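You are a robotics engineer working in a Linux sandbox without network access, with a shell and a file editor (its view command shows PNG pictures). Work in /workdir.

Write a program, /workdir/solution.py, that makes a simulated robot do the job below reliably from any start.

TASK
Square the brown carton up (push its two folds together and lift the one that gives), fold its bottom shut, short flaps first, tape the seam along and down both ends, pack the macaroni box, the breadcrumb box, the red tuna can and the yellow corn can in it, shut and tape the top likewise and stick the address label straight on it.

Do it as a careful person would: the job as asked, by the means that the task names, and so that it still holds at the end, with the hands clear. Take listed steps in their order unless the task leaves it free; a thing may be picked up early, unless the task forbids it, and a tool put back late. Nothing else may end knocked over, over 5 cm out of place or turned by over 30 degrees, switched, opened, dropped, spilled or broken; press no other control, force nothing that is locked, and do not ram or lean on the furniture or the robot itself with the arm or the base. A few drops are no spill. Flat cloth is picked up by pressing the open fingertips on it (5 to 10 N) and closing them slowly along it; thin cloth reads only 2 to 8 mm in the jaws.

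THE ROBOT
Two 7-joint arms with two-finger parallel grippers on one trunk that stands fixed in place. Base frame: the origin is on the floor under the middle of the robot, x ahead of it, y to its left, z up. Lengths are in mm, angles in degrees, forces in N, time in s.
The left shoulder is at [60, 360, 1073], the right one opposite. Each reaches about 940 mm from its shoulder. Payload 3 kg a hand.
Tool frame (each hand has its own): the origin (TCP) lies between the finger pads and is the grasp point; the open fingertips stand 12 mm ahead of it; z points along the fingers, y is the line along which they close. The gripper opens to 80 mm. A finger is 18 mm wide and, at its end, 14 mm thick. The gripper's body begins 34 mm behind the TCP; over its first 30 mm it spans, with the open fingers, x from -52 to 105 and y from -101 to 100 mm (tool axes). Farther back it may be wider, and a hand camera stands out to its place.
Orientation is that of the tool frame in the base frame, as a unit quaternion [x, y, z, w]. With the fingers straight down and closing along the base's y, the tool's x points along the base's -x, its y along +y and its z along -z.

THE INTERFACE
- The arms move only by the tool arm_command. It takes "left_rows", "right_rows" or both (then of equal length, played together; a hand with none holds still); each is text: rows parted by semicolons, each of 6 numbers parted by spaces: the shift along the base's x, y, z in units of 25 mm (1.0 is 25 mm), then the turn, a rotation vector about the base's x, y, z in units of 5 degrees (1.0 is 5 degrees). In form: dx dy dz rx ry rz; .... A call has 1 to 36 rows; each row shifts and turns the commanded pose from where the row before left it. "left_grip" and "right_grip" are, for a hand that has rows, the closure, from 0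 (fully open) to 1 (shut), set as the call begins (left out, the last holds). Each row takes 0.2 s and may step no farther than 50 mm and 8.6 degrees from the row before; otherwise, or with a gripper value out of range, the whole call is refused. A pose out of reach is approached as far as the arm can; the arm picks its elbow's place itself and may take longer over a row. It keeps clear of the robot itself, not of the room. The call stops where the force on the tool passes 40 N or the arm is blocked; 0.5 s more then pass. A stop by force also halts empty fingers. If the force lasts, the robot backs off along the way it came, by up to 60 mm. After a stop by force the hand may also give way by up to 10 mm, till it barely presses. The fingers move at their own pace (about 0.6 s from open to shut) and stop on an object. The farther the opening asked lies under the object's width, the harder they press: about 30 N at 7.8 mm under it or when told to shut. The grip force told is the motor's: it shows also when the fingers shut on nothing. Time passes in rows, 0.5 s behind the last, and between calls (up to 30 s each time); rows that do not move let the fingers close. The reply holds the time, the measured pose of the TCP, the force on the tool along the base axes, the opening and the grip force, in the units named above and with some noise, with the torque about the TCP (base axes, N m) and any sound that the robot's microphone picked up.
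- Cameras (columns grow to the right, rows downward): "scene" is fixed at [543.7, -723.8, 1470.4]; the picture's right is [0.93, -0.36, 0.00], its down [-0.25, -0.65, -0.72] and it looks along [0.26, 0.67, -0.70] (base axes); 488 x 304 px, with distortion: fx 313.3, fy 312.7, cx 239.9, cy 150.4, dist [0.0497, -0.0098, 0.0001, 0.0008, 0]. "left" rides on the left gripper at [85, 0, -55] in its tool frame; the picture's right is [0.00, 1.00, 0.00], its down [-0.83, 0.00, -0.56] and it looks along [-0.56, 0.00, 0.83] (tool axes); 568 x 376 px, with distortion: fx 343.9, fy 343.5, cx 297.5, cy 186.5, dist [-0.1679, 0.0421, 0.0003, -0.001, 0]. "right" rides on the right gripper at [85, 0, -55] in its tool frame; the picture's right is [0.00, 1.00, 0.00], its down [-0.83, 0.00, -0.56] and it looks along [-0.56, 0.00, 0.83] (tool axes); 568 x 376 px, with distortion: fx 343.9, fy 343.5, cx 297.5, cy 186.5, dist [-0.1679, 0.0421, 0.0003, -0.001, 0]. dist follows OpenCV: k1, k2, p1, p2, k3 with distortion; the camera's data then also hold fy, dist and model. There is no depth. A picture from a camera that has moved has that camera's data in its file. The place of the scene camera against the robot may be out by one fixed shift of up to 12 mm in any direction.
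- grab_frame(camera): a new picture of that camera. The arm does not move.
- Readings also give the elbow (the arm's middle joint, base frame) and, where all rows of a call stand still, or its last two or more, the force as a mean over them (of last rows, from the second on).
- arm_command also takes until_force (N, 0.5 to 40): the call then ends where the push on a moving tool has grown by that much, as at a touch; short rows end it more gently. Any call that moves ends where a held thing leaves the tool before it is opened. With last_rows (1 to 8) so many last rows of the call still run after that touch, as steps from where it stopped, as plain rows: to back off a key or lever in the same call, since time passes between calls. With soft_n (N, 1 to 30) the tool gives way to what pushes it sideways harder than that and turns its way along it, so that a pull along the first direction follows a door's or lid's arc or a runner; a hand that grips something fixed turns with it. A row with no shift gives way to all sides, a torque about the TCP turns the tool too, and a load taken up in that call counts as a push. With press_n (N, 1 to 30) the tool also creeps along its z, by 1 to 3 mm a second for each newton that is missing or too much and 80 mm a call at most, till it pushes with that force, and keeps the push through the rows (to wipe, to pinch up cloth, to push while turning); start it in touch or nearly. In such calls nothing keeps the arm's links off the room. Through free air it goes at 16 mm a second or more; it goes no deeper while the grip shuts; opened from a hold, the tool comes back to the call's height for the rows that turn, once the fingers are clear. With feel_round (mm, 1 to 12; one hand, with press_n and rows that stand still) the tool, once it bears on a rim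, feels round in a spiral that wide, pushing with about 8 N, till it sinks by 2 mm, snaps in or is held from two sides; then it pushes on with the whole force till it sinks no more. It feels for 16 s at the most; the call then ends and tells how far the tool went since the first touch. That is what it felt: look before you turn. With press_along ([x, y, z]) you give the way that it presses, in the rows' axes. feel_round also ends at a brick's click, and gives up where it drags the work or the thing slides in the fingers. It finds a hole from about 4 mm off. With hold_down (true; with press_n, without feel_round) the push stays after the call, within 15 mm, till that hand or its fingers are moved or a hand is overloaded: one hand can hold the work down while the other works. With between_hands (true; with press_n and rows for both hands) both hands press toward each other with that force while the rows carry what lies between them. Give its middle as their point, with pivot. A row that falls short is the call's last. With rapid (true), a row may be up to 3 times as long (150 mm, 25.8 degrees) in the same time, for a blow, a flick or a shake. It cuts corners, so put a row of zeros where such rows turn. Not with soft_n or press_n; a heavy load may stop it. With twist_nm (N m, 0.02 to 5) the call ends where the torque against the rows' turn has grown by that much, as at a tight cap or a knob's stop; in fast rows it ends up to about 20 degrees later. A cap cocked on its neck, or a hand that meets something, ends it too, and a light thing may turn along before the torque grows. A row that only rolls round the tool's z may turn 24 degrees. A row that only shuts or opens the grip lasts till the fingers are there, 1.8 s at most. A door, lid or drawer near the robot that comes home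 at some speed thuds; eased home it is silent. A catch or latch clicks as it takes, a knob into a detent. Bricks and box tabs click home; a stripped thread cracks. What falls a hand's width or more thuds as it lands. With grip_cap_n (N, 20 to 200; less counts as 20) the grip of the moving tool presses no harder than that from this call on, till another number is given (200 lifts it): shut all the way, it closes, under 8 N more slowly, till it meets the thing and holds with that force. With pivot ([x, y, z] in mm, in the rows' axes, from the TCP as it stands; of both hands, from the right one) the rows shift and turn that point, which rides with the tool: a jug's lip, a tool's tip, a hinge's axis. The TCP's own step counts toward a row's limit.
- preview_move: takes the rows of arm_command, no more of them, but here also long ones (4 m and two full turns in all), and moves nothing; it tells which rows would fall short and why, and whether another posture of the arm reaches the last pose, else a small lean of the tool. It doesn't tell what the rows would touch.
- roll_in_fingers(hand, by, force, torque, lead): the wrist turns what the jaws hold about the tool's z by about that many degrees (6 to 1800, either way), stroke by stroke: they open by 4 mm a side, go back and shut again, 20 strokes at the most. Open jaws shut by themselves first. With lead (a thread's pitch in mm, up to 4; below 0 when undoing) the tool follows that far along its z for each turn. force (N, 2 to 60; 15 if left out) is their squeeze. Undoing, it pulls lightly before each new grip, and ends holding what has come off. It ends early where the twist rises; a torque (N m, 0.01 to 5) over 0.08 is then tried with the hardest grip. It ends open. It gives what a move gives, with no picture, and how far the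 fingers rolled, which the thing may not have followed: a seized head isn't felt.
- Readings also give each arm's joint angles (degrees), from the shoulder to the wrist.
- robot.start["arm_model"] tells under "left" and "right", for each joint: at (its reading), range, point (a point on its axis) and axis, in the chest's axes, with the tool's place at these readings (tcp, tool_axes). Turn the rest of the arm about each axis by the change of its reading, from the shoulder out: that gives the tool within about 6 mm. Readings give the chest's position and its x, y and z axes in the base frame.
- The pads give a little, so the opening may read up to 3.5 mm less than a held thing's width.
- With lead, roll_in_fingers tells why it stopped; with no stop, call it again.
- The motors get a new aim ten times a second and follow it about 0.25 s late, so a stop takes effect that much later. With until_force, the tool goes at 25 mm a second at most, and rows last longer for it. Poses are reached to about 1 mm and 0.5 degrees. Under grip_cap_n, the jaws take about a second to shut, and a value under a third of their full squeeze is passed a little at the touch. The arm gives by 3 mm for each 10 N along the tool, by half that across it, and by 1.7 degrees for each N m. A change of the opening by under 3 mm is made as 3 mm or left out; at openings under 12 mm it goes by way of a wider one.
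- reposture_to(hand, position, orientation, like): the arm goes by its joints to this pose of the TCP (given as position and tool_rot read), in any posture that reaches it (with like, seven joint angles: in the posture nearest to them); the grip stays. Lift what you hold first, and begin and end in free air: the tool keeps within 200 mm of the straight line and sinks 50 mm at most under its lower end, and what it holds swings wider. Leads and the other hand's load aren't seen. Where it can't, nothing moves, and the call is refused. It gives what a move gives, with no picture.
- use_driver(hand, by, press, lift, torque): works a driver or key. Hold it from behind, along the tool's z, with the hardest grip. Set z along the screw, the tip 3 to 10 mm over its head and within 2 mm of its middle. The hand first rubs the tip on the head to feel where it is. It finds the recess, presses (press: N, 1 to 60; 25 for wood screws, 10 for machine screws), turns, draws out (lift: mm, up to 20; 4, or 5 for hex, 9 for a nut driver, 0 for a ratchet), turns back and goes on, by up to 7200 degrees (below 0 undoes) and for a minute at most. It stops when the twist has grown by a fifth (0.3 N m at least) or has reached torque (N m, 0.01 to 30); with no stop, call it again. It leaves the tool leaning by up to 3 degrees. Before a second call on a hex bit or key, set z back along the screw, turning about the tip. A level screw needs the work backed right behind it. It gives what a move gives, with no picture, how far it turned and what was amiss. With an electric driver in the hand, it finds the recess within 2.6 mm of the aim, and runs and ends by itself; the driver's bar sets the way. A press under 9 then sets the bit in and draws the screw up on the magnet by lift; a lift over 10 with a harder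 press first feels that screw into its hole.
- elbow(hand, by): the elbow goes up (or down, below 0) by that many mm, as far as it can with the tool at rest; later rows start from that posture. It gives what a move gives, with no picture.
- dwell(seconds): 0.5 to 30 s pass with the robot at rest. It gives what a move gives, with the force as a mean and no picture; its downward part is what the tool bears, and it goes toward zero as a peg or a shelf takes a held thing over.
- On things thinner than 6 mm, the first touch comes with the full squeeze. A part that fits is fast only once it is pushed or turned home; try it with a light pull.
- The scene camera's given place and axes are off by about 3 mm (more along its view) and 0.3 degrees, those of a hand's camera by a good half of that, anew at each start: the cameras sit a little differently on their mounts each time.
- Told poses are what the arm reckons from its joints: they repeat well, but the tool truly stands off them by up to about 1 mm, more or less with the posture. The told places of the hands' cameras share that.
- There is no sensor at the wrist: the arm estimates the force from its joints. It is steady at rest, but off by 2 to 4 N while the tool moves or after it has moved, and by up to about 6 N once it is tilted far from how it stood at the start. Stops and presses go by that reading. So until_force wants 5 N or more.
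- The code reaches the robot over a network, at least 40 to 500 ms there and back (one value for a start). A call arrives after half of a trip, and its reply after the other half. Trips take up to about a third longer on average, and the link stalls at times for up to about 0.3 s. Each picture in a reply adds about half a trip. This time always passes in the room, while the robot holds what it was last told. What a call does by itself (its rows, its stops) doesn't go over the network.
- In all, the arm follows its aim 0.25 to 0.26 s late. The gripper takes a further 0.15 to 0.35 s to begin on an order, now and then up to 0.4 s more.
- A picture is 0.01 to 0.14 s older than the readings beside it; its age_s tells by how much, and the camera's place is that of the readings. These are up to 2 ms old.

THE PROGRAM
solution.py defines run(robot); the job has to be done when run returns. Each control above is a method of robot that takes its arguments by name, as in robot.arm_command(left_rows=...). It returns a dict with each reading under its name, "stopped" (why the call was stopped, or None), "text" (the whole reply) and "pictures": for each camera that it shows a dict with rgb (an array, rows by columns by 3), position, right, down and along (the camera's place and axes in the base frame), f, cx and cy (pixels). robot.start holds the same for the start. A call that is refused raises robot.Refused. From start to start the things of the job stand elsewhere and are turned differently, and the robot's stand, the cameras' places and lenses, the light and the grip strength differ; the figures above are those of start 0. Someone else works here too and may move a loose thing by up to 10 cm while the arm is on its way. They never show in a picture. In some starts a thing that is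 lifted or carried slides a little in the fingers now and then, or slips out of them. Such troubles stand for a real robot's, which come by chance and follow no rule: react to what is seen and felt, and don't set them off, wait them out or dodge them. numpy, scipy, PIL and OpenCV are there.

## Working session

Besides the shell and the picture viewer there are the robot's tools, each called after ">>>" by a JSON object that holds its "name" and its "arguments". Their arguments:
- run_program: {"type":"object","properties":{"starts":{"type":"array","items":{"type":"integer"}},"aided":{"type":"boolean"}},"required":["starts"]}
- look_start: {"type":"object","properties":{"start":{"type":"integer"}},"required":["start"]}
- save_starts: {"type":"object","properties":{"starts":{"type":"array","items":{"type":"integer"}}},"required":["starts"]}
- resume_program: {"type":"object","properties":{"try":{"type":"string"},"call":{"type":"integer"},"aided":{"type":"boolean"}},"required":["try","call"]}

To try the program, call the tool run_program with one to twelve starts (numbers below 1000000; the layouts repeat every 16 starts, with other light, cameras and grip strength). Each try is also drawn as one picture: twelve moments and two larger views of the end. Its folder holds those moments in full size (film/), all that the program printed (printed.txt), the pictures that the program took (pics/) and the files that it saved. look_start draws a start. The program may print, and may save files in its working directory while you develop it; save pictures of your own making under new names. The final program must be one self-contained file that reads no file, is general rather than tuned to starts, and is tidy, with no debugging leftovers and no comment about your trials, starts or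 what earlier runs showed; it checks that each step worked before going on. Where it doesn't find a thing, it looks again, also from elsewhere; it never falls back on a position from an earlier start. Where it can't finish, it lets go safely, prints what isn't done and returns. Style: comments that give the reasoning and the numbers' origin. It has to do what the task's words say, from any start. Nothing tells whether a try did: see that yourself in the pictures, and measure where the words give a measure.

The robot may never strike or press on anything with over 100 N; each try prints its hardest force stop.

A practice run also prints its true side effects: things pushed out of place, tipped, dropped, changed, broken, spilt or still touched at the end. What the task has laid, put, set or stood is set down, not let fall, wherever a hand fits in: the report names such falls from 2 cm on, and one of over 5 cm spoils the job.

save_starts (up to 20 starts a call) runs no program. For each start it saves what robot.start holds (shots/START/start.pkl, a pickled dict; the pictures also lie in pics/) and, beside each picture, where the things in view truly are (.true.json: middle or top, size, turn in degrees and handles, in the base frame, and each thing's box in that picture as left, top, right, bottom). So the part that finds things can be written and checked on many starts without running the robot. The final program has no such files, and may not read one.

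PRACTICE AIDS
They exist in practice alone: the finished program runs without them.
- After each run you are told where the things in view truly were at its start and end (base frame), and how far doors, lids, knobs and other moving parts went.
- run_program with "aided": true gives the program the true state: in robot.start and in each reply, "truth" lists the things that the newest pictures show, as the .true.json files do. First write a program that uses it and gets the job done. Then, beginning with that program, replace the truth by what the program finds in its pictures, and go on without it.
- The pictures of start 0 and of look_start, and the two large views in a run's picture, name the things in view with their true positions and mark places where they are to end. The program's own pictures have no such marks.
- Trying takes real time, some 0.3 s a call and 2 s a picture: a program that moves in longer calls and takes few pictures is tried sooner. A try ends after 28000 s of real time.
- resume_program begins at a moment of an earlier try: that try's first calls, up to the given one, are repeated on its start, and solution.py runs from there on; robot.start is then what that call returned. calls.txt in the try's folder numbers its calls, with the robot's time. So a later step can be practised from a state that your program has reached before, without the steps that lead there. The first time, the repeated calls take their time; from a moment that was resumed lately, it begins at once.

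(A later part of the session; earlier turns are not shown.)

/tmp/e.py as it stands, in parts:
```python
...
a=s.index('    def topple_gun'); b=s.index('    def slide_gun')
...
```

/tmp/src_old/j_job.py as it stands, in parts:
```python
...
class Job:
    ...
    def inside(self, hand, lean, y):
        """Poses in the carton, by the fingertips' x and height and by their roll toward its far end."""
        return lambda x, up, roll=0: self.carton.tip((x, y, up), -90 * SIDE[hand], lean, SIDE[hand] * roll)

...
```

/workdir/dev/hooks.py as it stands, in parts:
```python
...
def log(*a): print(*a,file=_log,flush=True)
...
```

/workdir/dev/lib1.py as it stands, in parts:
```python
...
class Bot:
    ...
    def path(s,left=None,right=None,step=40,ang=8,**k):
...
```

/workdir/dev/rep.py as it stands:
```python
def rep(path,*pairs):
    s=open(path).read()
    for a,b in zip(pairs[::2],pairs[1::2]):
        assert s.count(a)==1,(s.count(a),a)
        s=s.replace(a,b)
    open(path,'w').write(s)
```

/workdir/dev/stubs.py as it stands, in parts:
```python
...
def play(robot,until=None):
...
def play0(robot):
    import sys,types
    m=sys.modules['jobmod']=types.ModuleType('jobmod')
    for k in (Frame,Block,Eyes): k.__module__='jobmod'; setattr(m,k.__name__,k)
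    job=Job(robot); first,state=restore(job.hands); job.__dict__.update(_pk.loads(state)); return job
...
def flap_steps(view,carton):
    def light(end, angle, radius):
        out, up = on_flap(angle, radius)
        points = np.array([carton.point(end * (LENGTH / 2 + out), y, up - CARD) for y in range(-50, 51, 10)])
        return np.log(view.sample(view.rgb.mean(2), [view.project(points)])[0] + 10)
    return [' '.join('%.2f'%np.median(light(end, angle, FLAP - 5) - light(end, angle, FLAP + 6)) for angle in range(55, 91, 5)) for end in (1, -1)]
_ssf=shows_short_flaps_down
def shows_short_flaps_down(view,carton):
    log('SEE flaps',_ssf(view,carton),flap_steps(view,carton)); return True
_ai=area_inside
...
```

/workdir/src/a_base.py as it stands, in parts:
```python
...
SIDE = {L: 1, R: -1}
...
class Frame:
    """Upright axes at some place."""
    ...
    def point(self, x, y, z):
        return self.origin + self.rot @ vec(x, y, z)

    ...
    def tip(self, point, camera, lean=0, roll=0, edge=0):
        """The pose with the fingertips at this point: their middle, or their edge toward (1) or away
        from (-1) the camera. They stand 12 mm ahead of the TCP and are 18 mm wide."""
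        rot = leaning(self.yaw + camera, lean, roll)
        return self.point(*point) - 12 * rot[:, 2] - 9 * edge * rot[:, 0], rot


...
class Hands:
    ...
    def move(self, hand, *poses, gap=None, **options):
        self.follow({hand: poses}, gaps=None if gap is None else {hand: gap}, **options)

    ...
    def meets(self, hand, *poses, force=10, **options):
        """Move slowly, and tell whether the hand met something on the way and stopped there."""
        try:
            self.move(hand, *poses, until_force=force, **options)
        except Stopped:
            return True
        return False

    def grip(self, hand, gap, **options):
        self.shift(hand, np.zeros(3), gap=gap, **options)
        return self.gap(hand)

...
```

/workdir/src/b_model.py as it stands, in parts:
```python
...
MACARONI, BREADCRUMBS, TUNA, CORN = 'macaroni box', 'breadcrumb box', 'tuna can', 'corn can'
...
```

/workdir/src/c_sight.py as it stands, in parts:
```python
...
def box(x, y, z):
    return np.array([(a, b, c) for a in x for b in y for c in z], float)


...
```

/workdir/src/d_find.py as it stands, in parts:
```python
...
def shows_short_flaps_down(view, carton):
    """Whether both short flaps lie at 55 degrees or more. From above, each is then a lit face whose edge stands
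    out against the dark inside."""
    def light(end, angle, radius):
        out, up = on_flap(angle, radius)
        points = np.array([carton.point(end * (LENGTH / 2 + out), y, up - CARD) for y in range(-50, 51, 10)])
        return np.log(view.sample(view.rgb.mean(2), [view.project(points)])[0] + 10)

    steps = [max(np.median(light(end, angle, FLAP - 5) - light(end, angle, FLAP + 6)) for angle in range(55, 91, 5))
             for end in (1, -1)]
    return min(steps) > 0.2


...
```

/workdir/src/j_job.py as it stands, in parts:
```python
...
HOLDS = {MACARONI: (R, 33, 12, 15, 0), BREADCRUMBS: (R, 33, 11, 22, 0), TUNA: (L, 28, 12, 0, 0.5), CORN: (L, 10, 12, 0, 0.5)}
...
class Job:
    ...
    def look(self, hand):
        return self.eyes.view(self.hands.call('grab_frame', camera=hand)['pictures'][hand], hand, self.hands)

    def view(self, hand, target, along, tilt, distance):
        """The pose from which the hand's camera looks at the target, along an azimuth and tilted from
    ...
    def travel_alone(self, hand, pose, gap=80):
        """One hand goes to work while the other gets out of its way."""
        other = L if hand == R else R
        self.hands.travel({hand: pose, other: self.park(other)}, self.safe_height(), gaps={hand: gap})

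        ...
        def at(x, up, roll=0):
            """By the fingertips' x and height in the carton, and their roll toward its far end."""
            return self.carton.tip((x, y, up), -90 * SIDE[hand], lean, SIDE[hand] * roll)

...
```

View /tmp/ends.png

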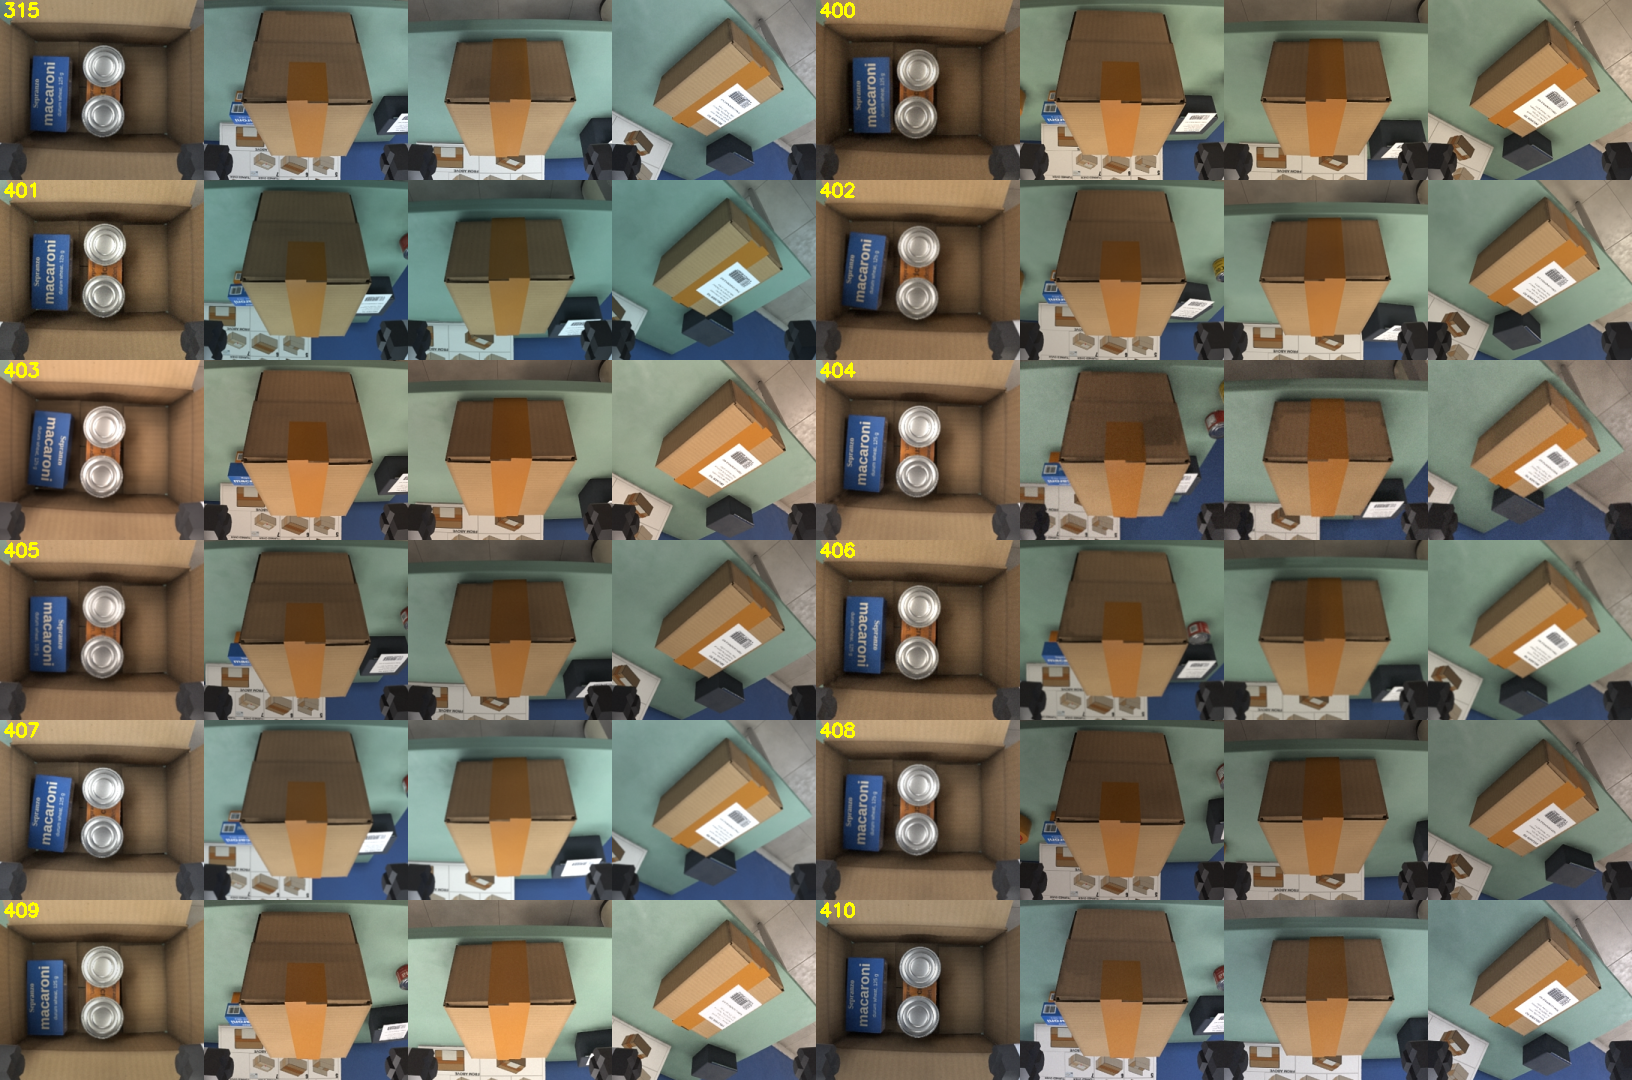

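```bash
cd /workdir; grep -n -E "STEP|lost|left the tool|thud|SEE goods|SEE inside" runs/098_start400/log.txt | cut -c1-190 | head -60; grep -n "def pack" -A48 src/j_job.py | cut -c1-150
```

```text
1:STEP 0 make room for the carton
9:SEE goods maca [ 907.7 -157.2  750. ] y-1.5  q0.95/1.00/57 ERR [-3.3 -2.2  0. ] 0.5
10:SEE goods brea [ 897.7 -294.2  750. ] y66.3  q0.95/1.00/60 ERR [-2.3 -1.2  0. ] 0.3
11:SEE goods tuna [738.8 150.9 750. ] y18.8  q1.00/1.00/32 ERR [-1.2 -0.1  0. ] 0.0
12:SEE goods corn [751.5  64.4 750. ] y-2.1  q1.00/1.00/47 ERR [-0.5 -0.6  0. ] 0.0
19:SEE goods corn [751.6  65.  750. ] y-0.8  q1.00/1.00/88 ERR [-0.4  0.   0. ] 0.0
35:SEE goods maca [ 908.1 -157.   750. ] y-1.6  q0.98/1.00/57 ERR [-2.9 -2.   0. ] 0.4
36:SEE goods brea [ 897.7 -294.2  750. ] y65.6  q0.95/1.00/63 ERR [-2.3 -1.2  0. ] -0.4
37:SEE goods tuna [738.9 150.8 750. ] y17.9  q1.00/1.00/32 ERR [-1.1 -0.2  0. ] 0.0
38:SEE goods corn [583.8 103.  750. ] y89.4  q1.00/1.00/54 ERR [-1.2  0.   0. ] 0.0
57:SEE goods maca [ 909.9 -156.5  750. ] y-1.7  q1.00/1.00/57 ERR [-1.1 -1.5  0. ] 0.3
58:SEE goods brea [ 897.7 -293.9  750. ] y64.7  q1.00/1.00/61 ERR [-2.3 -0.9  0. ] -1.3
59:SEE goods tuna [739.1 151.  750. ] y14.8  q1.00/1.00/32 ERR [-0.9  0.   0. ] 0.0
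60:SEE goods corn [583.7 103.3 750. ] y116.2  q1.00/1.00/54 ERR [-1.3  0.3  0. ] 0.0
67:SEE goods brea [ 898.5 -291.4  750. ] y66.0  q0.93/1.00/106 ERR [-1.5  1.6  0. ] 0.0
75:SEE goods brea [ 864.  -292.9  750. ] y66.0  q1.00/1.00/104 ERR [-1.   1.1  0. ] -0.0
80:SEE goods brea [ 863.5 -293.8  750. ] y65.9  q1.00/1.00/117 ERR [-1.5  0.2  0. ] -0.1
84:#40 t68 r pick:1047 e4.6/0.4 856.0 -310.1 861.5 F -0.3 0.1 -0.8 T -0.04 -0.23 -0.10 g0.0 q 18 64 -31 56 43 64 98 stopped in row 5 (right hand): the held thing left the tool; the commanded
90:SEE goods brea [ 860.3 -299.4  750. ] y66.8  q0.98/1.00/114 ERR [-0.7  1.6  0. ] -0.2
106:SEE goods maca [ 909.7 -156.8  750. ] y-1.6  q1.00/1.00/54 ERR [-1.3 -1.8  0. ] 0.4
107:SEE goods brea [ 828.2 -280.2  750. ] y89.3  q0.87/1.00/79 ERR [ 1.2 -0.2  0. ] -0.7
108:SEE goods tuna [739.  150.8 750. ] y15.8  q1.00/1.00/32 ERR [-1.  -0.2  0. ] 0.0
109:SEE goods corn [583.9 102.7 750. ] y117.9  q1.00/1.00/54 ERR [-1.1 -0.3  0. ] 0.0
116:SEE goods maca [ 910.2 -153.1  750. ] y-1.5  q1.00/1.00/140 ERR [-0.8  1.9  0. ] 0.5
132:SEE goods maca [ 827.  -280.2  784. ] y89.8  q0.99/1.00/92 ERR [-1.  -1.2  0. ] 0.8
133:SEE goods tuna [739.2 150.7 750. ] y-10.3  q1.00/1.00/32 ERR [-0.8 -0.3  0. ] 0.0
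134:SEE goods corn [583.9 103.3 750. ] y118.1  q1.00/1.00/54 ERR [-1.1  0.3  0. ] 0.0
138:STEP 1 square the carton up
169:STEP 2 stand it bottom up
190:STEP 3 fold the short bottom flaps
212:STEP 4 turn its seam toward the robot
235:STEP 5 shut the bottom
266:STEP 6 tape the bottom
290:#162 t386 r gun_to_ho:1623 e51.7/0.4 737.6 -494.0 865.7 F -1.5 -1.5 -0.2 T 0.20 -0.28 -0.06 g0.0 q -33 36 22 107 -9 22 -23 heard: thud | stopped in row 21 (right hand): the held thing le
363:STEP 7 stand it upright
396:STEP 8 open its top wide
415:STEP 9 pack the macaroni box
427:SEE goods maca [ 825.4 -277.6  784. ] y89.8  q1.00/1.00/135 ERR [-1.6  0.4  0. ] -0.2
447:SEE inside blue 6233 flaps False ['-0.14 -0.27 -0.11 -0.14 -0.08 -0.05 0.05 0.35', '-0.05 -0.06 -0.08 -0.07 -0.01 -0.03 -0.03 -0.04']
449:STEP 10 pack the breadcrumb box
461:SEE goods brea [ 825.  -279.2  750. ] y90.4  q1.00/1.00/116 ERR [-1.   0.8  0. ] 0.4
476:SEE inside orange 3553 flaps False ['-0.04 -0.30 -0.14 0.03 -0.06 -0.10 -0.08 -0.05', '-0.06 -0.06 -0.04 -0.02 0.03 0.06 0.14 0.18']
478:STEP 11 pack the tuna can
490:SEE goods tuna [741.  150.8 750. ] y-3.8  q1.00/1.00/95 ERR [ 1.  -0.2  0. ] 0.0
505:SEE inside grey 2531 flaps False ['-0.09 -0.39 -0.05 0.16 0.05 -0.05 -0.09 0.07', '-0.03 -0.03 0.00 0.03 0.09 0.15 0.22 0.34']
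507:STEP 12 pack the corn can
519:SEE goods corn [585.5 103.5 750. ] y103.7  q0.98/1.00/96 ERR [0.5 0.5 0. ] 0.0
534:SEE inside grey 4863 flaps True ['-0.12 -0.40 -0.04 0.19 0.05 0.01 0.07 0.25', '-0.02 -0.02 0.07 0.20 0.27 0.26 0.29 0.32']
536:STEP 13 shut the top
586:STEP 14 tape the top
631:STEP 15 stick the label on
848:    def packing_grasp(self, name, thing, rim, spare=0):
849-        """A grasp that holds the thing the way that it has to be held inside the carton, or None."""
850-        hand, lean, depth, along, aside = HOLDS[name]
851-        cameras = range(0, 360, 15) if thing.cylinder else (thing.yaw, thing.yaw + 180)
852-        carton = open_carton(rim).values()
853-        for roll in (0,) if spare else (0, -4, 4, -8, 8):
854-            for camera in sorted(cameras, key=lambda camera: abs(wrapped(camera + 90 * SIDE[hand]))):
855-                grasp = camera, lean, roll, depth, along
856-                if self.fits(hand, thing.grasp(*grasp), thing.size[1] + 16 + spare, [name, 'flat'], aside, carton):
857-                    return grasp
858-
859-    def take(self, name):
860-        """Take a thing for packing. Where it can't be held that way it is moved to a better place first,
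861-        and if it has got close to the carton, the carton makes way for that."""
862-        hand, aside = HOLDS[name][0], HOLDS[name][-1]
863-        for _ in range(3):
864-            if self.pick(hand, name, lambda: self.packing_grasp(name, self.things[name], self.carton), aside):
865-                return
866-            home, spots = self.carton, self.good_spots(name)
867-            if 0 < SIDE[hand] * (self.things[name].origin[1] - home.origin[1]) < 200:
868-                aside_places = (home.moved(0, -SIDE[hand] * by, 0) for by in (120, 90, 60, 30))
869-                self.place_open_carton(next((place for place in aside_places if self.clearance(
870-                    open_carton(place)['carton'].outline(), open_carton(place)) > 10), home))
871-            self.shift_goods(hand, name, spots)
872-            self.place_open_carton(home)
873-        raise Trouble('found no way to take the ' + name)
874-
875:    def pack(self, name, y, lay, colour, height, least):
876-        """Take a thing, bring it in at this y and lay it down. It counts as packed when at least so many
877-        square mm of its colour show inside, at the height of its top."""
878-        hands, (hand, lean) = self.hands, HOLDS[name][:2]
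879-
880-        def at(x, up, roll=0):
881-            """By the fingertips' x and height in the carton, and their roll toward its far end."""
882-            return self.carton.tip((x, y, up), -90 * SIDE[hand], lean, SIDE[hand] * roll)
883-
884-        for _ in range(3):
885-            self.place_open_carton(self.carton)
886-            with self.attempt():
887-                self.take(name)
888-                with suppress(Slipped):
889-                    # The hand's body is only 18 mm shorter than the carton, so it goes in rolled, one end
890-                    # after the other, each well clear of its flap's edge.
891-                    hands.travel({hand: at(14, 125, 12)}, self.safe_height())
892-                    hands.move(hand, at(14, 70, 12), step=20)
893-                    if hands.meets(hand, at(14, 45, 12), at(3, 35, 12), at(3, 5, 12), at(0, -10, 0)):
894-                        hands.move(hand, at(14, 125, 12), step=15)
895-                        raise Stopped('the hand met a flap')
896-                    lay(at)
897-                *aside, up = hands.aim[hand][0] - at(0, 0)[0]
898-                if up < 120 and np.hypot(*aside) < 40:      # still inside: it has to come straight out
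899-                    hands.move(hand, at(0, max(up, -10)), at(0, 130), step=15)
900-            self.travel_alone(hand, self.view(hand, self.carton.point(0, 0, -60), 90 * SIDE[hand], 0, 300))
901-            if area_inside(self.look(hand), self.carton, colour, height) > least:
902-                del self.things[name]
903-                return
904-            self.things[name] = self.from_above(see_goods, name)
905-        raise Trouble('the %s did not get into the carton' % name)
906-
907:    def pack_macaroni(self):
908-        """The hand only reaches the carton's middle, and its camera needs it to lean. Rolled, it stands
909-        the box on an edge farther along, so that it comes to lie on the inner flap; the opening fingers
910-        then push it to the far end."""
911-        hands = self.hands
912-
913-        def lay(at):
914-            hands.meets(R, at(12, -40, 12), at(23, -56, 22), force=12)
915-            hands.grip(R, 80)
916-            hands.move(R, at(20, -45, 18), at(0, -40, 0), step=8)
917-            hands.move(R, at(-10, -48, -8), gap=0, step=4)
918-            hands.meets(R, at(-10, -66, -8), at(0, -68, 0), force=12)
919-            hands.grip(R, 80)
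920-            hands.grip(R, 60)
921-
922-        self.pack(MACARONI, 30, lay, 'blue', 44, 1500)
923-
924:    def pack_breadcrumbs(self):
925-        def lay(at):
926-            self.hands.meets(R, at(-3, -77), force=12)
927-            self.hands.grip(R, 62)
928-
929-        self.pack(BREADCRUMBS, 30, lay, 'orange', 34, 800)
930-
931:    def pack_can(self, name, y, least):
932-        """The cans go on the breadcrumb box; lower down, the hand could not set them side by side. Each
933-        lid shows as 2400 square mm of grey."""
934-        top = SIZES[BREADCRUMBS][2] + SIZES[name][2]
935-
936-        def lay(at):
937-            self.hands.meets(L, at(-3, top - WALL - 12), force=12)
938-            self.hands.grip(L, 68)
939-
940-        self.pack(name, y - 5 * sind(HOLDS[name][1]), lay, 'grey', top, least)
941-
942:    def pack_tuna(self):
943-        self.pack_can(TUNA, -27, 1200)
944-
945:    def pack_corn(self):
946-        self.pack_can(CORN, 37, 3400)
947-
948-    def shut_top(self):
949-        self.fold_short_flaps(self.crease_in_turn, -45)
950-        self.shut_long_flaps(-57)
951-
952-    def crease_in_turn(self):
953-        """The goods now weigh the carton down, so one hand can crease the short flaps in turn."""
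954-        hands = self.hands
955-
956-        def push(end, angle, off=CARD):
957-            out, up = on_flap(angle, np.interp(angle, [0, 50], [71, 55]), off)      # rubbing, as on the long flaps
958-            roll = np.interp(angle, [0, 45], [-10, 0]) if end > 0 else 0      # adds to the reach
959-            return self.carton.tip((end * (LENGTH / 2 + out + 14), -5, up - CARD), 90, 35, roll, edge=-1)
960-
961-        for end, short_flaps in ((1, (0, 0)), (-1, (70, 0))):
962-            self.check_carton(-45, short_flaps)
963-            self.travel_alone(R, push(end, 0, 14), gap=0)
964-            hands.move(R, *(push(end, angle) for angle in range(0, 111, 5)), step=10)
965-            hands.wait(15)
966-            hands.move(R, *(push(end, angle, 10) for angle in range(100, 30, -12)), shifted(push(end, 30, 10), 45 * Z))
967-
968-    # The label
969-
970-    def stick_label(self):
971-        """Lay the label along the seam on the left half of the top, and measure how it lies."""
972-        for _ in range(3):
973-            with self.attempt():
974-                self.lay_label(self.carton.moved(0, 35, CARD))
975-            views = self.check_carton(90, 90)
976-            with suppress(NotSeen):
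977-                label = see_label(views, self.carton.moved(-LABEL[0] / 2, 35, 0))
978-                if np.linalg.norm(label.point(LABEL[0] / 2, 0, 0) - self.carton.origin) < 70:
979-                    askew = wrapped(label.yaw - self.carton.yaw, 180)
980-                    if abs(askew) > 5:
981-                        raise Trouble('it lies %.0f degrees askew' % askew)
982-                    return
983-        raise Trouble('the label did not come off its feeder')
984-
985-    def lay_label(self, top):
986-        """Pinch the label's free end, peel it off, and lay it down with its middle on top."""
987-        hands = self.hands
988-
989-        def pinch(frame, x, up):
990-            """The jaws one over the other, pointing 42 degrees down: the body then clears the table."""
991-            return frame.tip((x, 0, up), 90, 0, -48)
992-
993-        def swung(angle, radius):
```

```bash
cd /workdir; sed -n 415,477p runs/098_start400/log.txt | grep -v -E "^(SEE|TRUE|  )" | cut -c1-170 | grep -E "lay|pack:|STEP|pick" ; echo; sed -n 449,477p runs/098_start400/log.txt | grep -v "^#" | cut -c1-330 | tail -4; echo; for s in 401 402 406 408; do grep -E " lay:" runs/098_start$s/log.txt | sed -n 8,9p | cut -c1-150; done
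```

```text
STEP 9 pack the macaroni box
#244 t567 r pick:1044 e0.7/0.3 825.3 -285.6 851.5 F -0.3 -0.1 0.8 T -0.01 -0.23 0.12 g70.1 q 0 58 -3 63 40 65 69 
#245 t569 r pick:1045 e1.1/0.3 825.1 -266.2 821.9 F -0.2 -0.6 0.2 T 0.21 -0.27 0.15 g70.1 q 2 61 -2 62 40 63 69 
#246 t570 r pick:1045 e0.6/0.3 825.8 -265.9 822.8 F -0.1 -0.8 -0.1 T 0.19 -0.23 0.10 g53.1 q 2 60 -2 62 40 62 69 
#247 t572 r pick:1047 e1.7/0.1 825.3 -309.5 896.3 F -0.8 0.5 -2.5 T 0.04 -0.17 0.00 g53.1 q 0 54 -3 63 39 69 70 
#248 t575 r pack:1723 e0.7/0.1 680.7 -109.4 989.4 F -0.8 -0.6 -0.4 T -0.01 -0.25 0.00 g53.1 q 15 18 3 112 47 35 70 
#249 t576 r pack:1724 e1.2/0.1 680.4 -110.8 933.6 F -0.5 -1.5 -0.9 T 0.20 -0.14 0.15 g53.1 q 14 24 5 112 52 31 64 
#250 t580 r pack:1725 e1.5/0.2 667.6 -110.6 854.0 F 1.2 -1.8 -0.6 T 0.19 -0.07 0.24 g53.1 q 15 33 2 107 51 38 68 
#251 t582 r pack:1728 e0.6/0.5 687.6 -110.8 807.8 F -0.1 -2.1 -1.0 T 0.25 -0.20 0.06 g53.1 q 7 40 16 106 78 13 28 
#252 t584 r pack:1728 e1.1/0.2 687.9 -110.9 807.0 F -1.2 -2.3 1.1 T 0.22 -0.29 -0.05 g80.0 q 7 40 16 106 78 13 28 
#253 t585 r pack:1728 e1.2/0.4 667.7 -109.7 823.6 F 0.4 0.2 -1.0 T 0.16 -0.12 -0.05 g80.0 q 15 37 3 106 52 36 66 
#254 t587 r pack:1728 e1.5/0.2 659.3 -110.2 815.5 F -0.5 -0.1 1.5 T -0.01 -0.29 0.00 g0.0 q 14 38 2 103 49 44 73 
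#255 t588 r pack:1728 e16.7/8.1 659.3 -110.3 810.5 F -1.1 -0.3 2.1 T -0.08 -0.26 -0.01 g0.0 q 14 39 2 103 49 44 73 stopped in row 1 (right hand): UF
#256 t589 r pack:1728 e7.6/1.5 661.7 -109.4 817.7 F -1.8 0.8 13.4 T 0.19 -1.06 0.01 g79.4 q 14 38 2 103 49 43 72 
#257 t591 r pack:1728 e5.8/0.9 661.1 -110.0 816.0 F 0.7 0.3 12.7 T -0.05 -0.38 0.13 g59.5 q 14 38 2 103 49 44 72 
#258 t594 r pack:1731 e1.1/0.2 668.3 -109.4 993.5 F 0.3 -0.6 -1.0 T 0.11 -0.19 0.08 g60.2 q 16 19 0 107 42 49 81 
STEP 10 pack the breadcrumb box
#266 t608 r pick:1044 e1.2/0.5 824.3 -280.2 812.2 F -0.2 -0.6 -0.4 T 0.14 -0.30 0.05 g65.9 q 3 62 -7 60 43 65 67 
#267 t610 r pick:1045 e0.8/0.4 824.3 -260.5 783.8 F -0.9 -0.5 0.6 T 0.16 -0.23 -0.01 g65.9 q 4 65 -6 59 44 62 67 
#268 t611 r pick:1045 e0.9/0.4 824.2 -260.7 783.4 F -1.0 -0.4 0.7 T 0.11 -0.23 -0.06 g49.0 q 4 65 -6 59 44 62 67 
#269 t613 r pick:1047 e1.7/0.4 824.6 -304.8 857.4 F -0.2 0.4 -0.7 T 0.00 -0.15 0.03 g49.0 q 1 58 -7 62 42 68 68 
#270 t616 r pack:1723 e0.7/0.3 685.6 -109.2 989.1 F 0.4 0.5 0.4 T 0.07 -0.20 0.13 g49.0 q 21 19 -3 110 49 37 70 
#271 t617 r pack:1724 e1.1/0.1 686.9 -108.8 933.5 F 0.5 -1.2 1.4 T 0.10 -0.15 0.07 g49.0 q 20 25 -1 110 55 33 63 
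#272 t621 r pack:1725 e0.6/0.2 674.7 -108.3 854.1 F 0.2 0.2 0.5 T -0.01 -0.17 0.09 g49.0 q 19 34 -1 105 53 40 68 
#273 t624 r lay:1758 e24.5/0.5 673.3 -108.4 812.0 F -2.1 -0.5 3.0 T 0.12 -0.26 0.19 g49.0 q 18 39 0 104 56 37 64 stopped in row 2 (right hand): UF
#274 t625 r lay:1759 e0.2/0.1 673.3 -108.6 812.0 F -0.6 0.0 0.6 T 0.06 -0.16 0.22 g61.8 q 18 39 0 104 56 37 64 
#275 t628 r pack:1731 e1.7/0.4 673.4 -108.4 993.1 F -0.1 0.4 -2.1 T 0.12 -0.19 0.05 g61.8 q 19 20 -4 106 44 51 80 

SEE goods brea [ 825.  -279.2  750. ] y90.4  q1.00/1.00/116 ERR [-1.   0.8  0. ] 0.4
   TRUTH address label [853, 63, 825] y-94 t0; back W 93@[676, -55, 802]; back t -46; breadcrumb box [673, -127, 771] y-92 t0; brown carton [676, -209, 803] y178 t90; front b 90; front t -46; left W 87@[788, -136, 803]; left t 1; macaroni box [739, -123, 777] y-89 t0; red tuna can [740, 151, 769] y91 t0; right W 87@[564, -127, 8
SEE inside orange 3553 flaps False ['-0.04 -0.30 -0.14 0.03 -0.06 -0.10 -0.08 -0.05', '-0.06 -0.06 -0.04 -0.02 0.03 0.06 0.14 0.18']
MARK s11 call 277 real 877
```

```bash
cd /workdir; for d in runs/098_*; do echo -n "${d##*t} "; grep -E " lay:1758" $d/log.txt | cut -c1-75 | tr '\n' ' '; grep -E " lay:1758" $d/log.txt | grep -o "stopped.*" | cut -c1-40| tr '\n' ' '; grep -A22 -E " lay:1758" $d/log.txt | grep -o -E "breadcrumb box \[[^;]*;" | head -1; done; grep -n "def meets" -A22 src/a_base.py | cut -c1-150; sed -n 440,446p runs/098_start400/log.txt | cut -c1-420
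```

```text
315 #204 t496 r lay:1758 e1.1/0.5 671.5 -101.2 788.2 F 0.0 -0.2 0.2 T -0.06 -0. breadcrumb box [672, -120, 771] y-92 t0;
400 #273 t624 r lay:1758 e24.5/0.5 673.3 -108.4 812.0 F -2.1 -0.5 3.0 T 0.12 -0 stopped in row 2 (right hand): UF breadcrumb box [673, -127, 771] y-92 t0;
401 #244 t568 r lay:1758 e0.5/0.2 668.2 -152.8 787.6 F -1.5 -0.6 0.4 T 0.01 -0. breadcrumb box [670, -173, 771] y-92 t0;
402 #214 t580 r lay:1758 e1.1/0.2 666.8 -116.2 788.5 F -1.4 0.0 2.9 T -0.18 0.1 breadcrumb box [667, -135, 771] y-92 t0;
403 #228 t602 r lay:1758 e0.4/0.5 671.6 -2.6 787.4 F -1.3 -1.0 1.1 T 0.14 -0.24 breadcrumb box [672, -20, 771] y-92 t0;
404 #226 t588 r lay:1758 e1.1/0.5 672.9 -169.0 788.2 F -1.7 -0.3 2.5 T -0.25 -0 breadcrumb box [675, -189, 771] y88 t0;
405 #240 t615 r lay:1758 e0.6/0.2 669.9 -151.3 787.2 F -1.2 2.0 -0.1 T -0.30 -0 breadcrumb box [671, -169, 771] y89 t0;
406 #217 t567 r lay:1758 e0.8/0.2 671.8 -104.2 787.3 F -0.3 1.0 1.1 T -0.04 -0. breadcrumb box [673, -124, 771] y87 t0;
407 #238 t594 r lay:1758 e0.5/0.1 672.4 -153.2 787.6 F 1.0 -2.8 0.6 T 0.26 -0.1 breadcrumb box [673, -172, 771] y-92 t0;
408 #239 t556 r lay:1758 e0.7/0.2 670.0 -20.3 787.2 F -0.2 -2.0 -0.1 T 0.27 0.0 breadcrumb box [671, -38, 771] y89 t0;
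409 #240 t552 r lay:1758 e1.0/0.2 663.6 -148.0 788.4 F -1.4 0.2 1.7 T -0.52 -0. breadcrumb box [663, -165, 771] y89 t0;
410 #262 t590 r lay:1758 e0.8/0.2 674.3 -152.7 787.0 F -0.5 -0.3 2.0 T -0.11 -0 breadcrumb box [674, -171, 771] y-91 t0;
232:    def meets(self, hand, *poses, force=10, **options):
233-        """Move slowly, and tell whether the hand met something on the way and stopped there."""
234-        try:
235-            self.move(hand, *poses, until_force=force, **options)
236-        except Stopped:
237-            return True
238-        return False
239-
240-    def grip(self, hand, gap, **options):
241-        self.shift(hand, np.zeros(3), gap=gap, **options)
242-        return self.gap(hand)
243-
244-    def take_hold(self, hand, pose, width, back=None):
245-        """Go the last bit to a grasp and shut the fingers. Tell whether they hold a thing this wide. If the
246-        job has to be given up, the thing is put down at the pose back, or else where it was taken."""
247-        if self.meets(hand, pose) or not -5 < self.grip(hand, 0) - width < width / 5:
248-            return False
249-        self.holds[hand] = width, back or pose
250-        return True
251-
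252-    def put(self, hand, pose, over, gap):
253-        """Carry what the hand holds to this pose, lower it until it stands, and open the fingers."""
254-        self.travel({hand: shifted(pose, 25 * Z)}, over)
#256 t589 r pack:1728 e7.6/1.5 661.7 -109.4 817.7 F -1.8 0.8 13.4 T 0.19 -1.06 0.01 g79.4 q 14 38 2 103 49 43 72 
#257 t591 r pack:1728 e5.8/0.9 661.1 -110.0 816.0 F 0.7 0.3 12.7 T -0.05 -0.38 0.13 g59.5 q 14 38 2 103 49 44 72 
#258 t594 r pack:1731 e1.1/0.2 668.3 -109.4 993.5 F 0.3 -0.6 -1.0 T 0.11 -0.19 0.08 g60.2 q 16 19 0 107 42 49 81 
#259 t596 r travel_al:982 e0.9/0.2 667.0 -172.6 1000.6 F 0.0 0.3 0.0 T 0.10 -0.14 0.03 g80.0 q 11 17 -1 109 43 55 74 
#259 t596 l travel_al:982 e0.4/0.3 520.2 206.8 1099.7 F 0.5 1.7 -0.8 T -0.12 0.09 -0.11 g79.7 q 38 -12 -19 127 -4 64 22 
#260 pic right
   TRUTH address label [853, 63, 825] y-94 t0; back W 93@[673, -55, 802]; back t -46; breadcrumb box [826, -280, 767] y-90 t0; brown carton [673, -209, 803] y178 t90; front b 90; front t -46; left W 87@[785, -136, 803]; left t 1; macaroni box [736, -123, 777] y-89 t0; red tuna can [740, 151, 769] y91 t0; right W 87@[562, -127, 803]; right b 90; right t -2; yellow corn can [585, 103, 771] y135 t0
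```

```bash
cd /workdir; python3 - <<'E'
import re,glob
for f in sorted(glob.glob('runs/09[0-8]_*/log.txt')):
    L=open(f).read().split('\n')
    for i,l in enumerate(L):
        if l.startswith('SEE inside blue'):
            t=[x for x in L[i-3:i] if 'TRUTH' in x]
            if not t: continue
            t=t[-1]
            g=lambda n:list(map(float,re.search(n+r'[^\[;]*\[([^\]]*)\]',t).group(1).split(',')))
            try:
                m=g('macaroni box'); a=g('left W'); b=g('right W')
            except Exception as e: continue
            rows=[x for x in L[max(0,i-16):i] if 'pack:' in x or 'lay:' in x]
            st=[re.search(r' e([\d.]+)/',x).group(1) for x in rows if 'stopped' in x]
            print(f.split('/')[1],'maca off',m[0]-(a[0]+b[0])/2,'z',m[2],re.search(r'macaroni box[^;]*',t).group(0)[-9:],st)
E
grep -E "^MARK s(9|10|11)" runs/098_start400/log.txt; cat dev/b; cat m5.py dev/m5.py 2>/dev/null
```

```text
098_start315 maca off 75.0 z 777.0 ] y-92 t0 []
098_start400 maca off 62.5 z 777.0 ] y-89 t0 ['16.7']
098_start401 maca off 72.0 z 777.0 ] y-92 t0 []
098_start402 maca off 75.5 z 777.0 ] y-97 t0 []
098_start403 maca off 77.0 z 777.0 7] y84 t0 []
098_start404 maca off 72.0 z 777.0 ] y-95 t0 []
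098_start405 maca off 72.0 z 777.0 7] y89 t0 []
098_start406 maca off 72.0 z 777.0 7] y87 t0 []
098_start407 maca off 72.5 z 777.0 ] y-97 t0 []
098_start408 maca off 73.0 z 777.0 ] y-93 t0 []
098_start409 maca off 80.5 z 777.0 ] y-91 t0 []
098_start410 maca off 72.5 z 777.0 ] y-93 t0 []
MARK s9 call 238 real 785
MARK s10 call 260 real 837
MARK s11 call 277 real 877
#!/usr/bin/env python3
"""b exp.py [run mark]: build solution.py from src/*.py (not z_main) + hooks + experiment"""
import sys,glob,pickle
s=''.join(open(f).read()+'\n\n' for f in sorted(glob.glob('/workdir/src/[a-y]*.py')))+open('/workdir/dev/hooks.py').read()+open('/workdir/dev/stubs.py').read()
if len(sys.argv)>2:
    d=glob.glob("/workdir/runs/%03d_start%s"%(int(sys.argv[2].split("_")[0]),(sys.argv[2].split("_")+["*"])[1]))[0]; ck=open(d+'/ck_%s.pkl'%sys.argv[3],'rb').read()
    s+='\n_CK=%r\n_MARK=%r\n'%(ck,sys.argv[3])
    for l in open(d+'/log.txt'):
        if l.startswith('MARK '+sys.argv[3]+' '): print(d.split('/')[-1],l.strip())
else: s+='\n_CK=None\n_MARK=None\n'
s+=open('/workdir/dev/'+sys.argv[1]).read()
compile(s,'solution.py','exec'); open('/workdir/solution.py','w').write(s)
def run(robot): play(robot)
```

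```bash
cd /workdir; python3 - <<'E'
import sys; sys.path.insert(0,'dev')
from rep import rep
rep('src/j_job.py','''            hands.move(R, at(-10, -48, -8), gap=0, step=4)
            hands.meets(R, at(-10, -66, -8), at(0, -68, 0), force=12)
            hands.grip(R, 80)
            hands.grip(R, 60)
''','''            for _ in range(3):
                hands.move(R, at(-10, -48, -8), gap=0, step=4)
                in_the_way = hands.meets(R, at(-10, -66, -8), at(0, -68, 0), force=12)
                hands.grip(R, 80)
                if not in_the_way:
                    break
            hands.grip(R, 60)
''')
rep('src/d_find.py','''    out against the dark inside."""
    def light(end''','''    out against the dark inside: by a factor of 2.4 or more, where shadows alone give up to 1.5."""
    def light(end''','return min(steps) > 0.2','return min(steps) > np.log(1.7)')
rep('dev/stubs.py',"log('SEE flaps',_ssf(view,carton),flap_steps(view,carton)); return True","r=_ssf(view,carton); log('SEE flaps',r,flap_steps(view,carton)); return r")
E
cat > dev/m9.py <<'E'
def run(robot): play(robot,10)
E
dev/b m9.py 98_400 s9
```

```text
098_start400 MARK s9 call 238 real 785
```

>>> {"name": "resume_program", "arguments": {"try": "098_start400", "call": 238, "aided": true}}

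```text
start 400: the program ran to its end; ended at 632 s after 39 calls; force stops 0; side effects: none; picture: runs/099_start400/film.png
truly, at the start (base frame, mm): brown carton middle [718.0, -132.0, 752.0], turned -92.0 degrees; macaroni box middle [911.0, -155.0, 770.0], turned 178.0 degrees; brown carton inside top [673.0, -130.0, 828.0], turned -92.0 degrees; breadcrumb box middle [900.0, -293.0, 767.0], turned -114.0 degrees; red tuna can middle [740.0, 151.0, 769.0], turned 91.0 degrees; yellow corn can middle [752.0, 65.0, 771.0], turned -135.0 degrees; address label middle [853.0, 63.0, 825.0], turned -94.0 degrees; brown carton back bottom flap middle [623.0, -278.0, 761.0], turned to 0.0 degrees (shut 90.0, open 0.0); brown carton front bottom flap middle [629.0, -128.0, 752.0], turned to 0.0 degrees (shut 90.0, open 0.0); brown carton back wall middle [711.0, -281.0, 761.0], turned to 178.0 degrees (shut 90.0, open 0.0); brown carton left bottom flap middle [634.0, -93.0, 758.0], turned to 0.0 degrees (shut 90.0, open 0.0); brown carton left wall middle [719.0, -96.0, 758.0], turned to 2.0 degrees (shut 90.0, open 0.0); brown carton back top flap middle [800.0, -285.0, 761.0], turned to 0.0 degrees (shut 90.0, open 0.0); brown carton front top flap middle [807.0, -135.0, 752.0], turned to 0.0 degrees (shut 90.0, open 0.0); brown carton left top flap middle [804.0, -100.0, 758.0], turned to 0.0 degrees (shut 90.0, open 0.0); red tape gun middle [772.0, -467.0, 779.0], turned 15.0 degrees
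truly, at the end (base frame, mm): brown carton middle [677.0, -209.0, 803.0], turned 178.0 degrees; macaroni box middle [754.0, -124.0, 778.0], turned -92.0 degrees; brown carton inside top [680.0, -133.0, 758.0], turned 178.0 degrees; breadcrumb box middle [674.0, -126.0, 771.0], turned -91.0 degrees; red tuna can middle [740.0, 151.0, 769.0], turned 91.0 degrees; yellow corn can middle [585.0, 103.0, 771.0], turned 135.0 degrees; address label middle [853.0, 63.0, 825.0], turned -94.0 degrees; brown carton front top flap middle [676.0, -236.0, 880.0], turned to -46.1 degrees (shut 90.0, open 0.0); brown carton left top flap middle [788.0, -136.0, 888.0], turned to 0.9 degrees (shut 90.0, open 0.0); brown carton right top flap middle [564.0, -128.0, 888.0], turned to -0.5 degrees (shut 90.0, open 0.0); brown carton back top flap middle [677.0, -28.0, 879.0], turned to -46.2 degrees (shut 90.0, open 0.0); brown carton back wall middle [676.0, -55.0, 802.0], turned to 92.6 degrees (shut 90.0, open 0.0); brown carton left wall middle [788.0, -136.0, 803.0], turned to 87.4 degrees (shut 90.0, open 0.0); brown carton right wall middle [565.0, -128.0, 803.0], turned to 87.4 degrees (shut 90.0, open 0.0); brown carton front bottom flap middle [678.0, -171.0, 752.0], turned to 89.8 degrees (shut 90.0, open 0.0); brown carton left bottom flap middle [750.0, -137.0, 756.0], turned to 89.7 degrees (shut 90.0, open 0.0)
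truly, parts that move: brown carton back bottom flap turns from 90 (shut) to 0 (open) degrees: 0 at the start, -62.5 to 90.3 on the way, 89.7 at the end; brown carton front bottom flap turns from 90 (shut) to 0 (open) degrees: 0 at the start, -64 to 90.3 on the way, 89.8 at the end; brown carton back wall turns from 90 (shut) to 0 (open) degrees: 178 at the start, 45 to 178 on the way, 92.6 at the end; brown carton left bottom flap turns from 90 (shut) to 0 (open) degrees: 0 at the start, 0 to 123.8 on the way, 89.7 at the end; brown carton left wall turns from 90 (shut) to 0 (open) degrees: 2 at the start, 2 to 135 on the way, 87.4 at the end; brown carton back top flap turns from 90 (shut) to 0 (open) degrees: 0 at the start, -83.6 to 0.9 on the way, -46.2 at the end; brown carton front top flap turns from 90 (shut) to 0 (open) degrees: 0 at the start, -83.7 to 1.4 on the way, -46.1 at the end; brown carton left top flap turns from 90 (shut) to 0 (open) degrees: 0 at the start, 0 to 12.3 on the way, 0.9 at the end
```

```bash
cd /workdir; grep -E " (lay|pack):" runs/099_start400/log.txt | cut -c1-150
```

```text
#248 t575 r pack:1723 e0.5/0.2 680.1 -110.0 989.8 F 0.5 -0.8 -0.7 T 0.07 -0.10 0.14 g53.1 q 15 18 3 112 47 36 70 
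#249 t576 r pack:1724 e0.6/0.3 680.8 -110.1 934.5 F -0.9 -0.1 -0.3 T 0.11 -0.21 -0.03 g53.1 q 14 24 5 112 52 31 64 
#250 t580 r pack:1725 e0.9/0.4 668.1 -109.7 853.7 F 0.6 -0.3 -0.4 T 0.10 -0.14 0.13 g53.1 q 16 33 2 107 51 38 68 
#251 t583 r pack:1728 e0.7/0.2 688.0 -110.3 807.3 F -0.7 -1.2 1.1 T -0.03 -0.19 0.17 g53.1 q 8 40 16 106 78 14 29 
#252 t584 r pack:1728 e0.6/0.3 687.9 -110.5 807.3 F 0.1 -0.5 1.5 T 0.05 -0.10 0.15 g80.0 q 7 40 16 106 79 13 27 
#253 t586 r pack:1728 e0.9/0.5 668.6 -110.1 823.8 F 0.6 -1.4 0.8 T 0.17 -0.09 -0.02 g80.0 q 15 37 3 106 53 36 66 
#254 t588 r pack:1728 e1.0/0.2 659.5 -110.0 815.7 F -0.5 -1.0 0.8 T 0.05 -0.31 0.08 g0.0 q 15 38 1 103 49 45 72 
#255 t589 r pack:1728 e0.6/0.1 668.6 -110.3 796.8 F -2.6 0.1 1.7 T 0.02 -0.38 0.01 g0.0 q 14 40 4 104 54 35 64 
#256 t591 r pack:1728 e0.9/0.2 668.5 -110.4 796.0 F -1.4 -0.6 -0.2 T 0.07 -0.38 0.03 g80.0 q 14 40 4 105 54 35 63 
#257 t592 r pack:1728 e0.9/0.2 668.6 -110.4 796.0 F -1.7 -0.5 -0.1 T 0.07 -0.39 0.00 g60.2 q 14 40 4 105 54 35 63 
#258 t596 r pack:1731 e1.0/0.2 668.0 -110.1 993.7 F 0.4 -1.0 -0.6 T 0.28 -0.20 -0.12 g60.2 q 16 19 0 107 42 49 80 
#270 t617 r pack:1723 e0.9/0.3 688.9 -109.3 990.2 F 1.3 -1.1 0.6 T 0.11 -0.13 0.07 g49.0 q 22 19 -4 110 49 37 69 
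#271 t618 r pack:1724 e0.5/0.4 689.0 -108.7 934.6 F 0.9 -1.0 1.1 T 0.03 -0.07 0.13 g49.0 q 20 25 -1 110 55 33 63 
#272 t622 r pack:1725 e0.5/0.3 676.8 -108.4 854.9 F -0.7 -0.1 0.5 T 0.07 -0.16 0.06 g49.0 q 19 34 -1 105 53 41 67 
#273 t625 r lay:1761 e1.2/0.3 674.5 -108.5 788.6 F -0.9 -0.8 2.7 T -0.11 -0.32 0.13 g49.0 q 17 42 0 102 57 37 62 
#274 t626 r lay:1762 e0.8/0.3 673.8 -107.8 787.4 F -1.4 0.0 2.3 T -0.10 -0.28 0.15 g61.8 q 17 42 0 102 57 37 62 
#275 t630 r pack:1731 e0.8/0.2 676.4 -108.3 994.1 F 0.3 -1.3 -0.2 T 0.19 -0.10 -0.01 g61.8 q 20 21 -4 105 44 51 80 
```

```bash
cd /workdir; sed -n 415,432p runs/098_start400/log.txt | grep "SEE carton" | cut -c1-150; grep -n "def restore" -A16 dev/hooks.py | cut -c1-170; sed -n 255,258p runs/098_start400/calls.txt | cut -c1-120
```

```text
SEE carton  [ 667.5 -132.9  854.5] y-2.1 [-44.8 -45.3   0.5  -1.3  -1.8] q0.94/0.99/425 ERR [0.  0.1 0. ] -0.1
44:def restore(s):
45-    s.n,s.aim,state=_pk.loads(_CK); return state
46-def tv(s,name):
47-    for t in s.last.get('truth',[]):
48-        if t['name']=='brown carton '+name or t['name']==name: return t
255 588.0 s arm_command
256 589.3 s arm_command
257 590.9 s arm_command
258 594.0 s arm_command
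```

```bash
cd /workdir; cat > dev/m10.py <<'E'
def run(robot):
    job=play0(robot); hands=job.hands
    job.carton=Frame((667.5,-132.9,854.5),-2.1)
    lean=HOLDS[MACARONI][1]
    def at(x,up,roll=0): return job.carton.tip((x,30,up),-90*SIDE[R],lean,SIDE[R]*roll)
    hands.aim[R]=at(-10,-53,-8)
    for _ in range(2):
        hands.move(R, at(-10, -48, -8), gap=0, step=4)
        in_the_way = hands.meets(R, at(-10, -66, -8), at(0, -68, 0), force=12)
        hands.grip(R, 80)
        if not in_the_way:
            break
    hands.grip(R, 60)
    hands.move(R, at(0,-10), at(0,130), step=15)
    job.travel_alone(R, job.view(R, job.carton.point(0, 0, -60), 90 * SIDE[R], 0, 300)); job.look(R)
E
dev/b m10.py 98_400 s9
```

```text
098_start400 MARK s9 call 238 real 785
```

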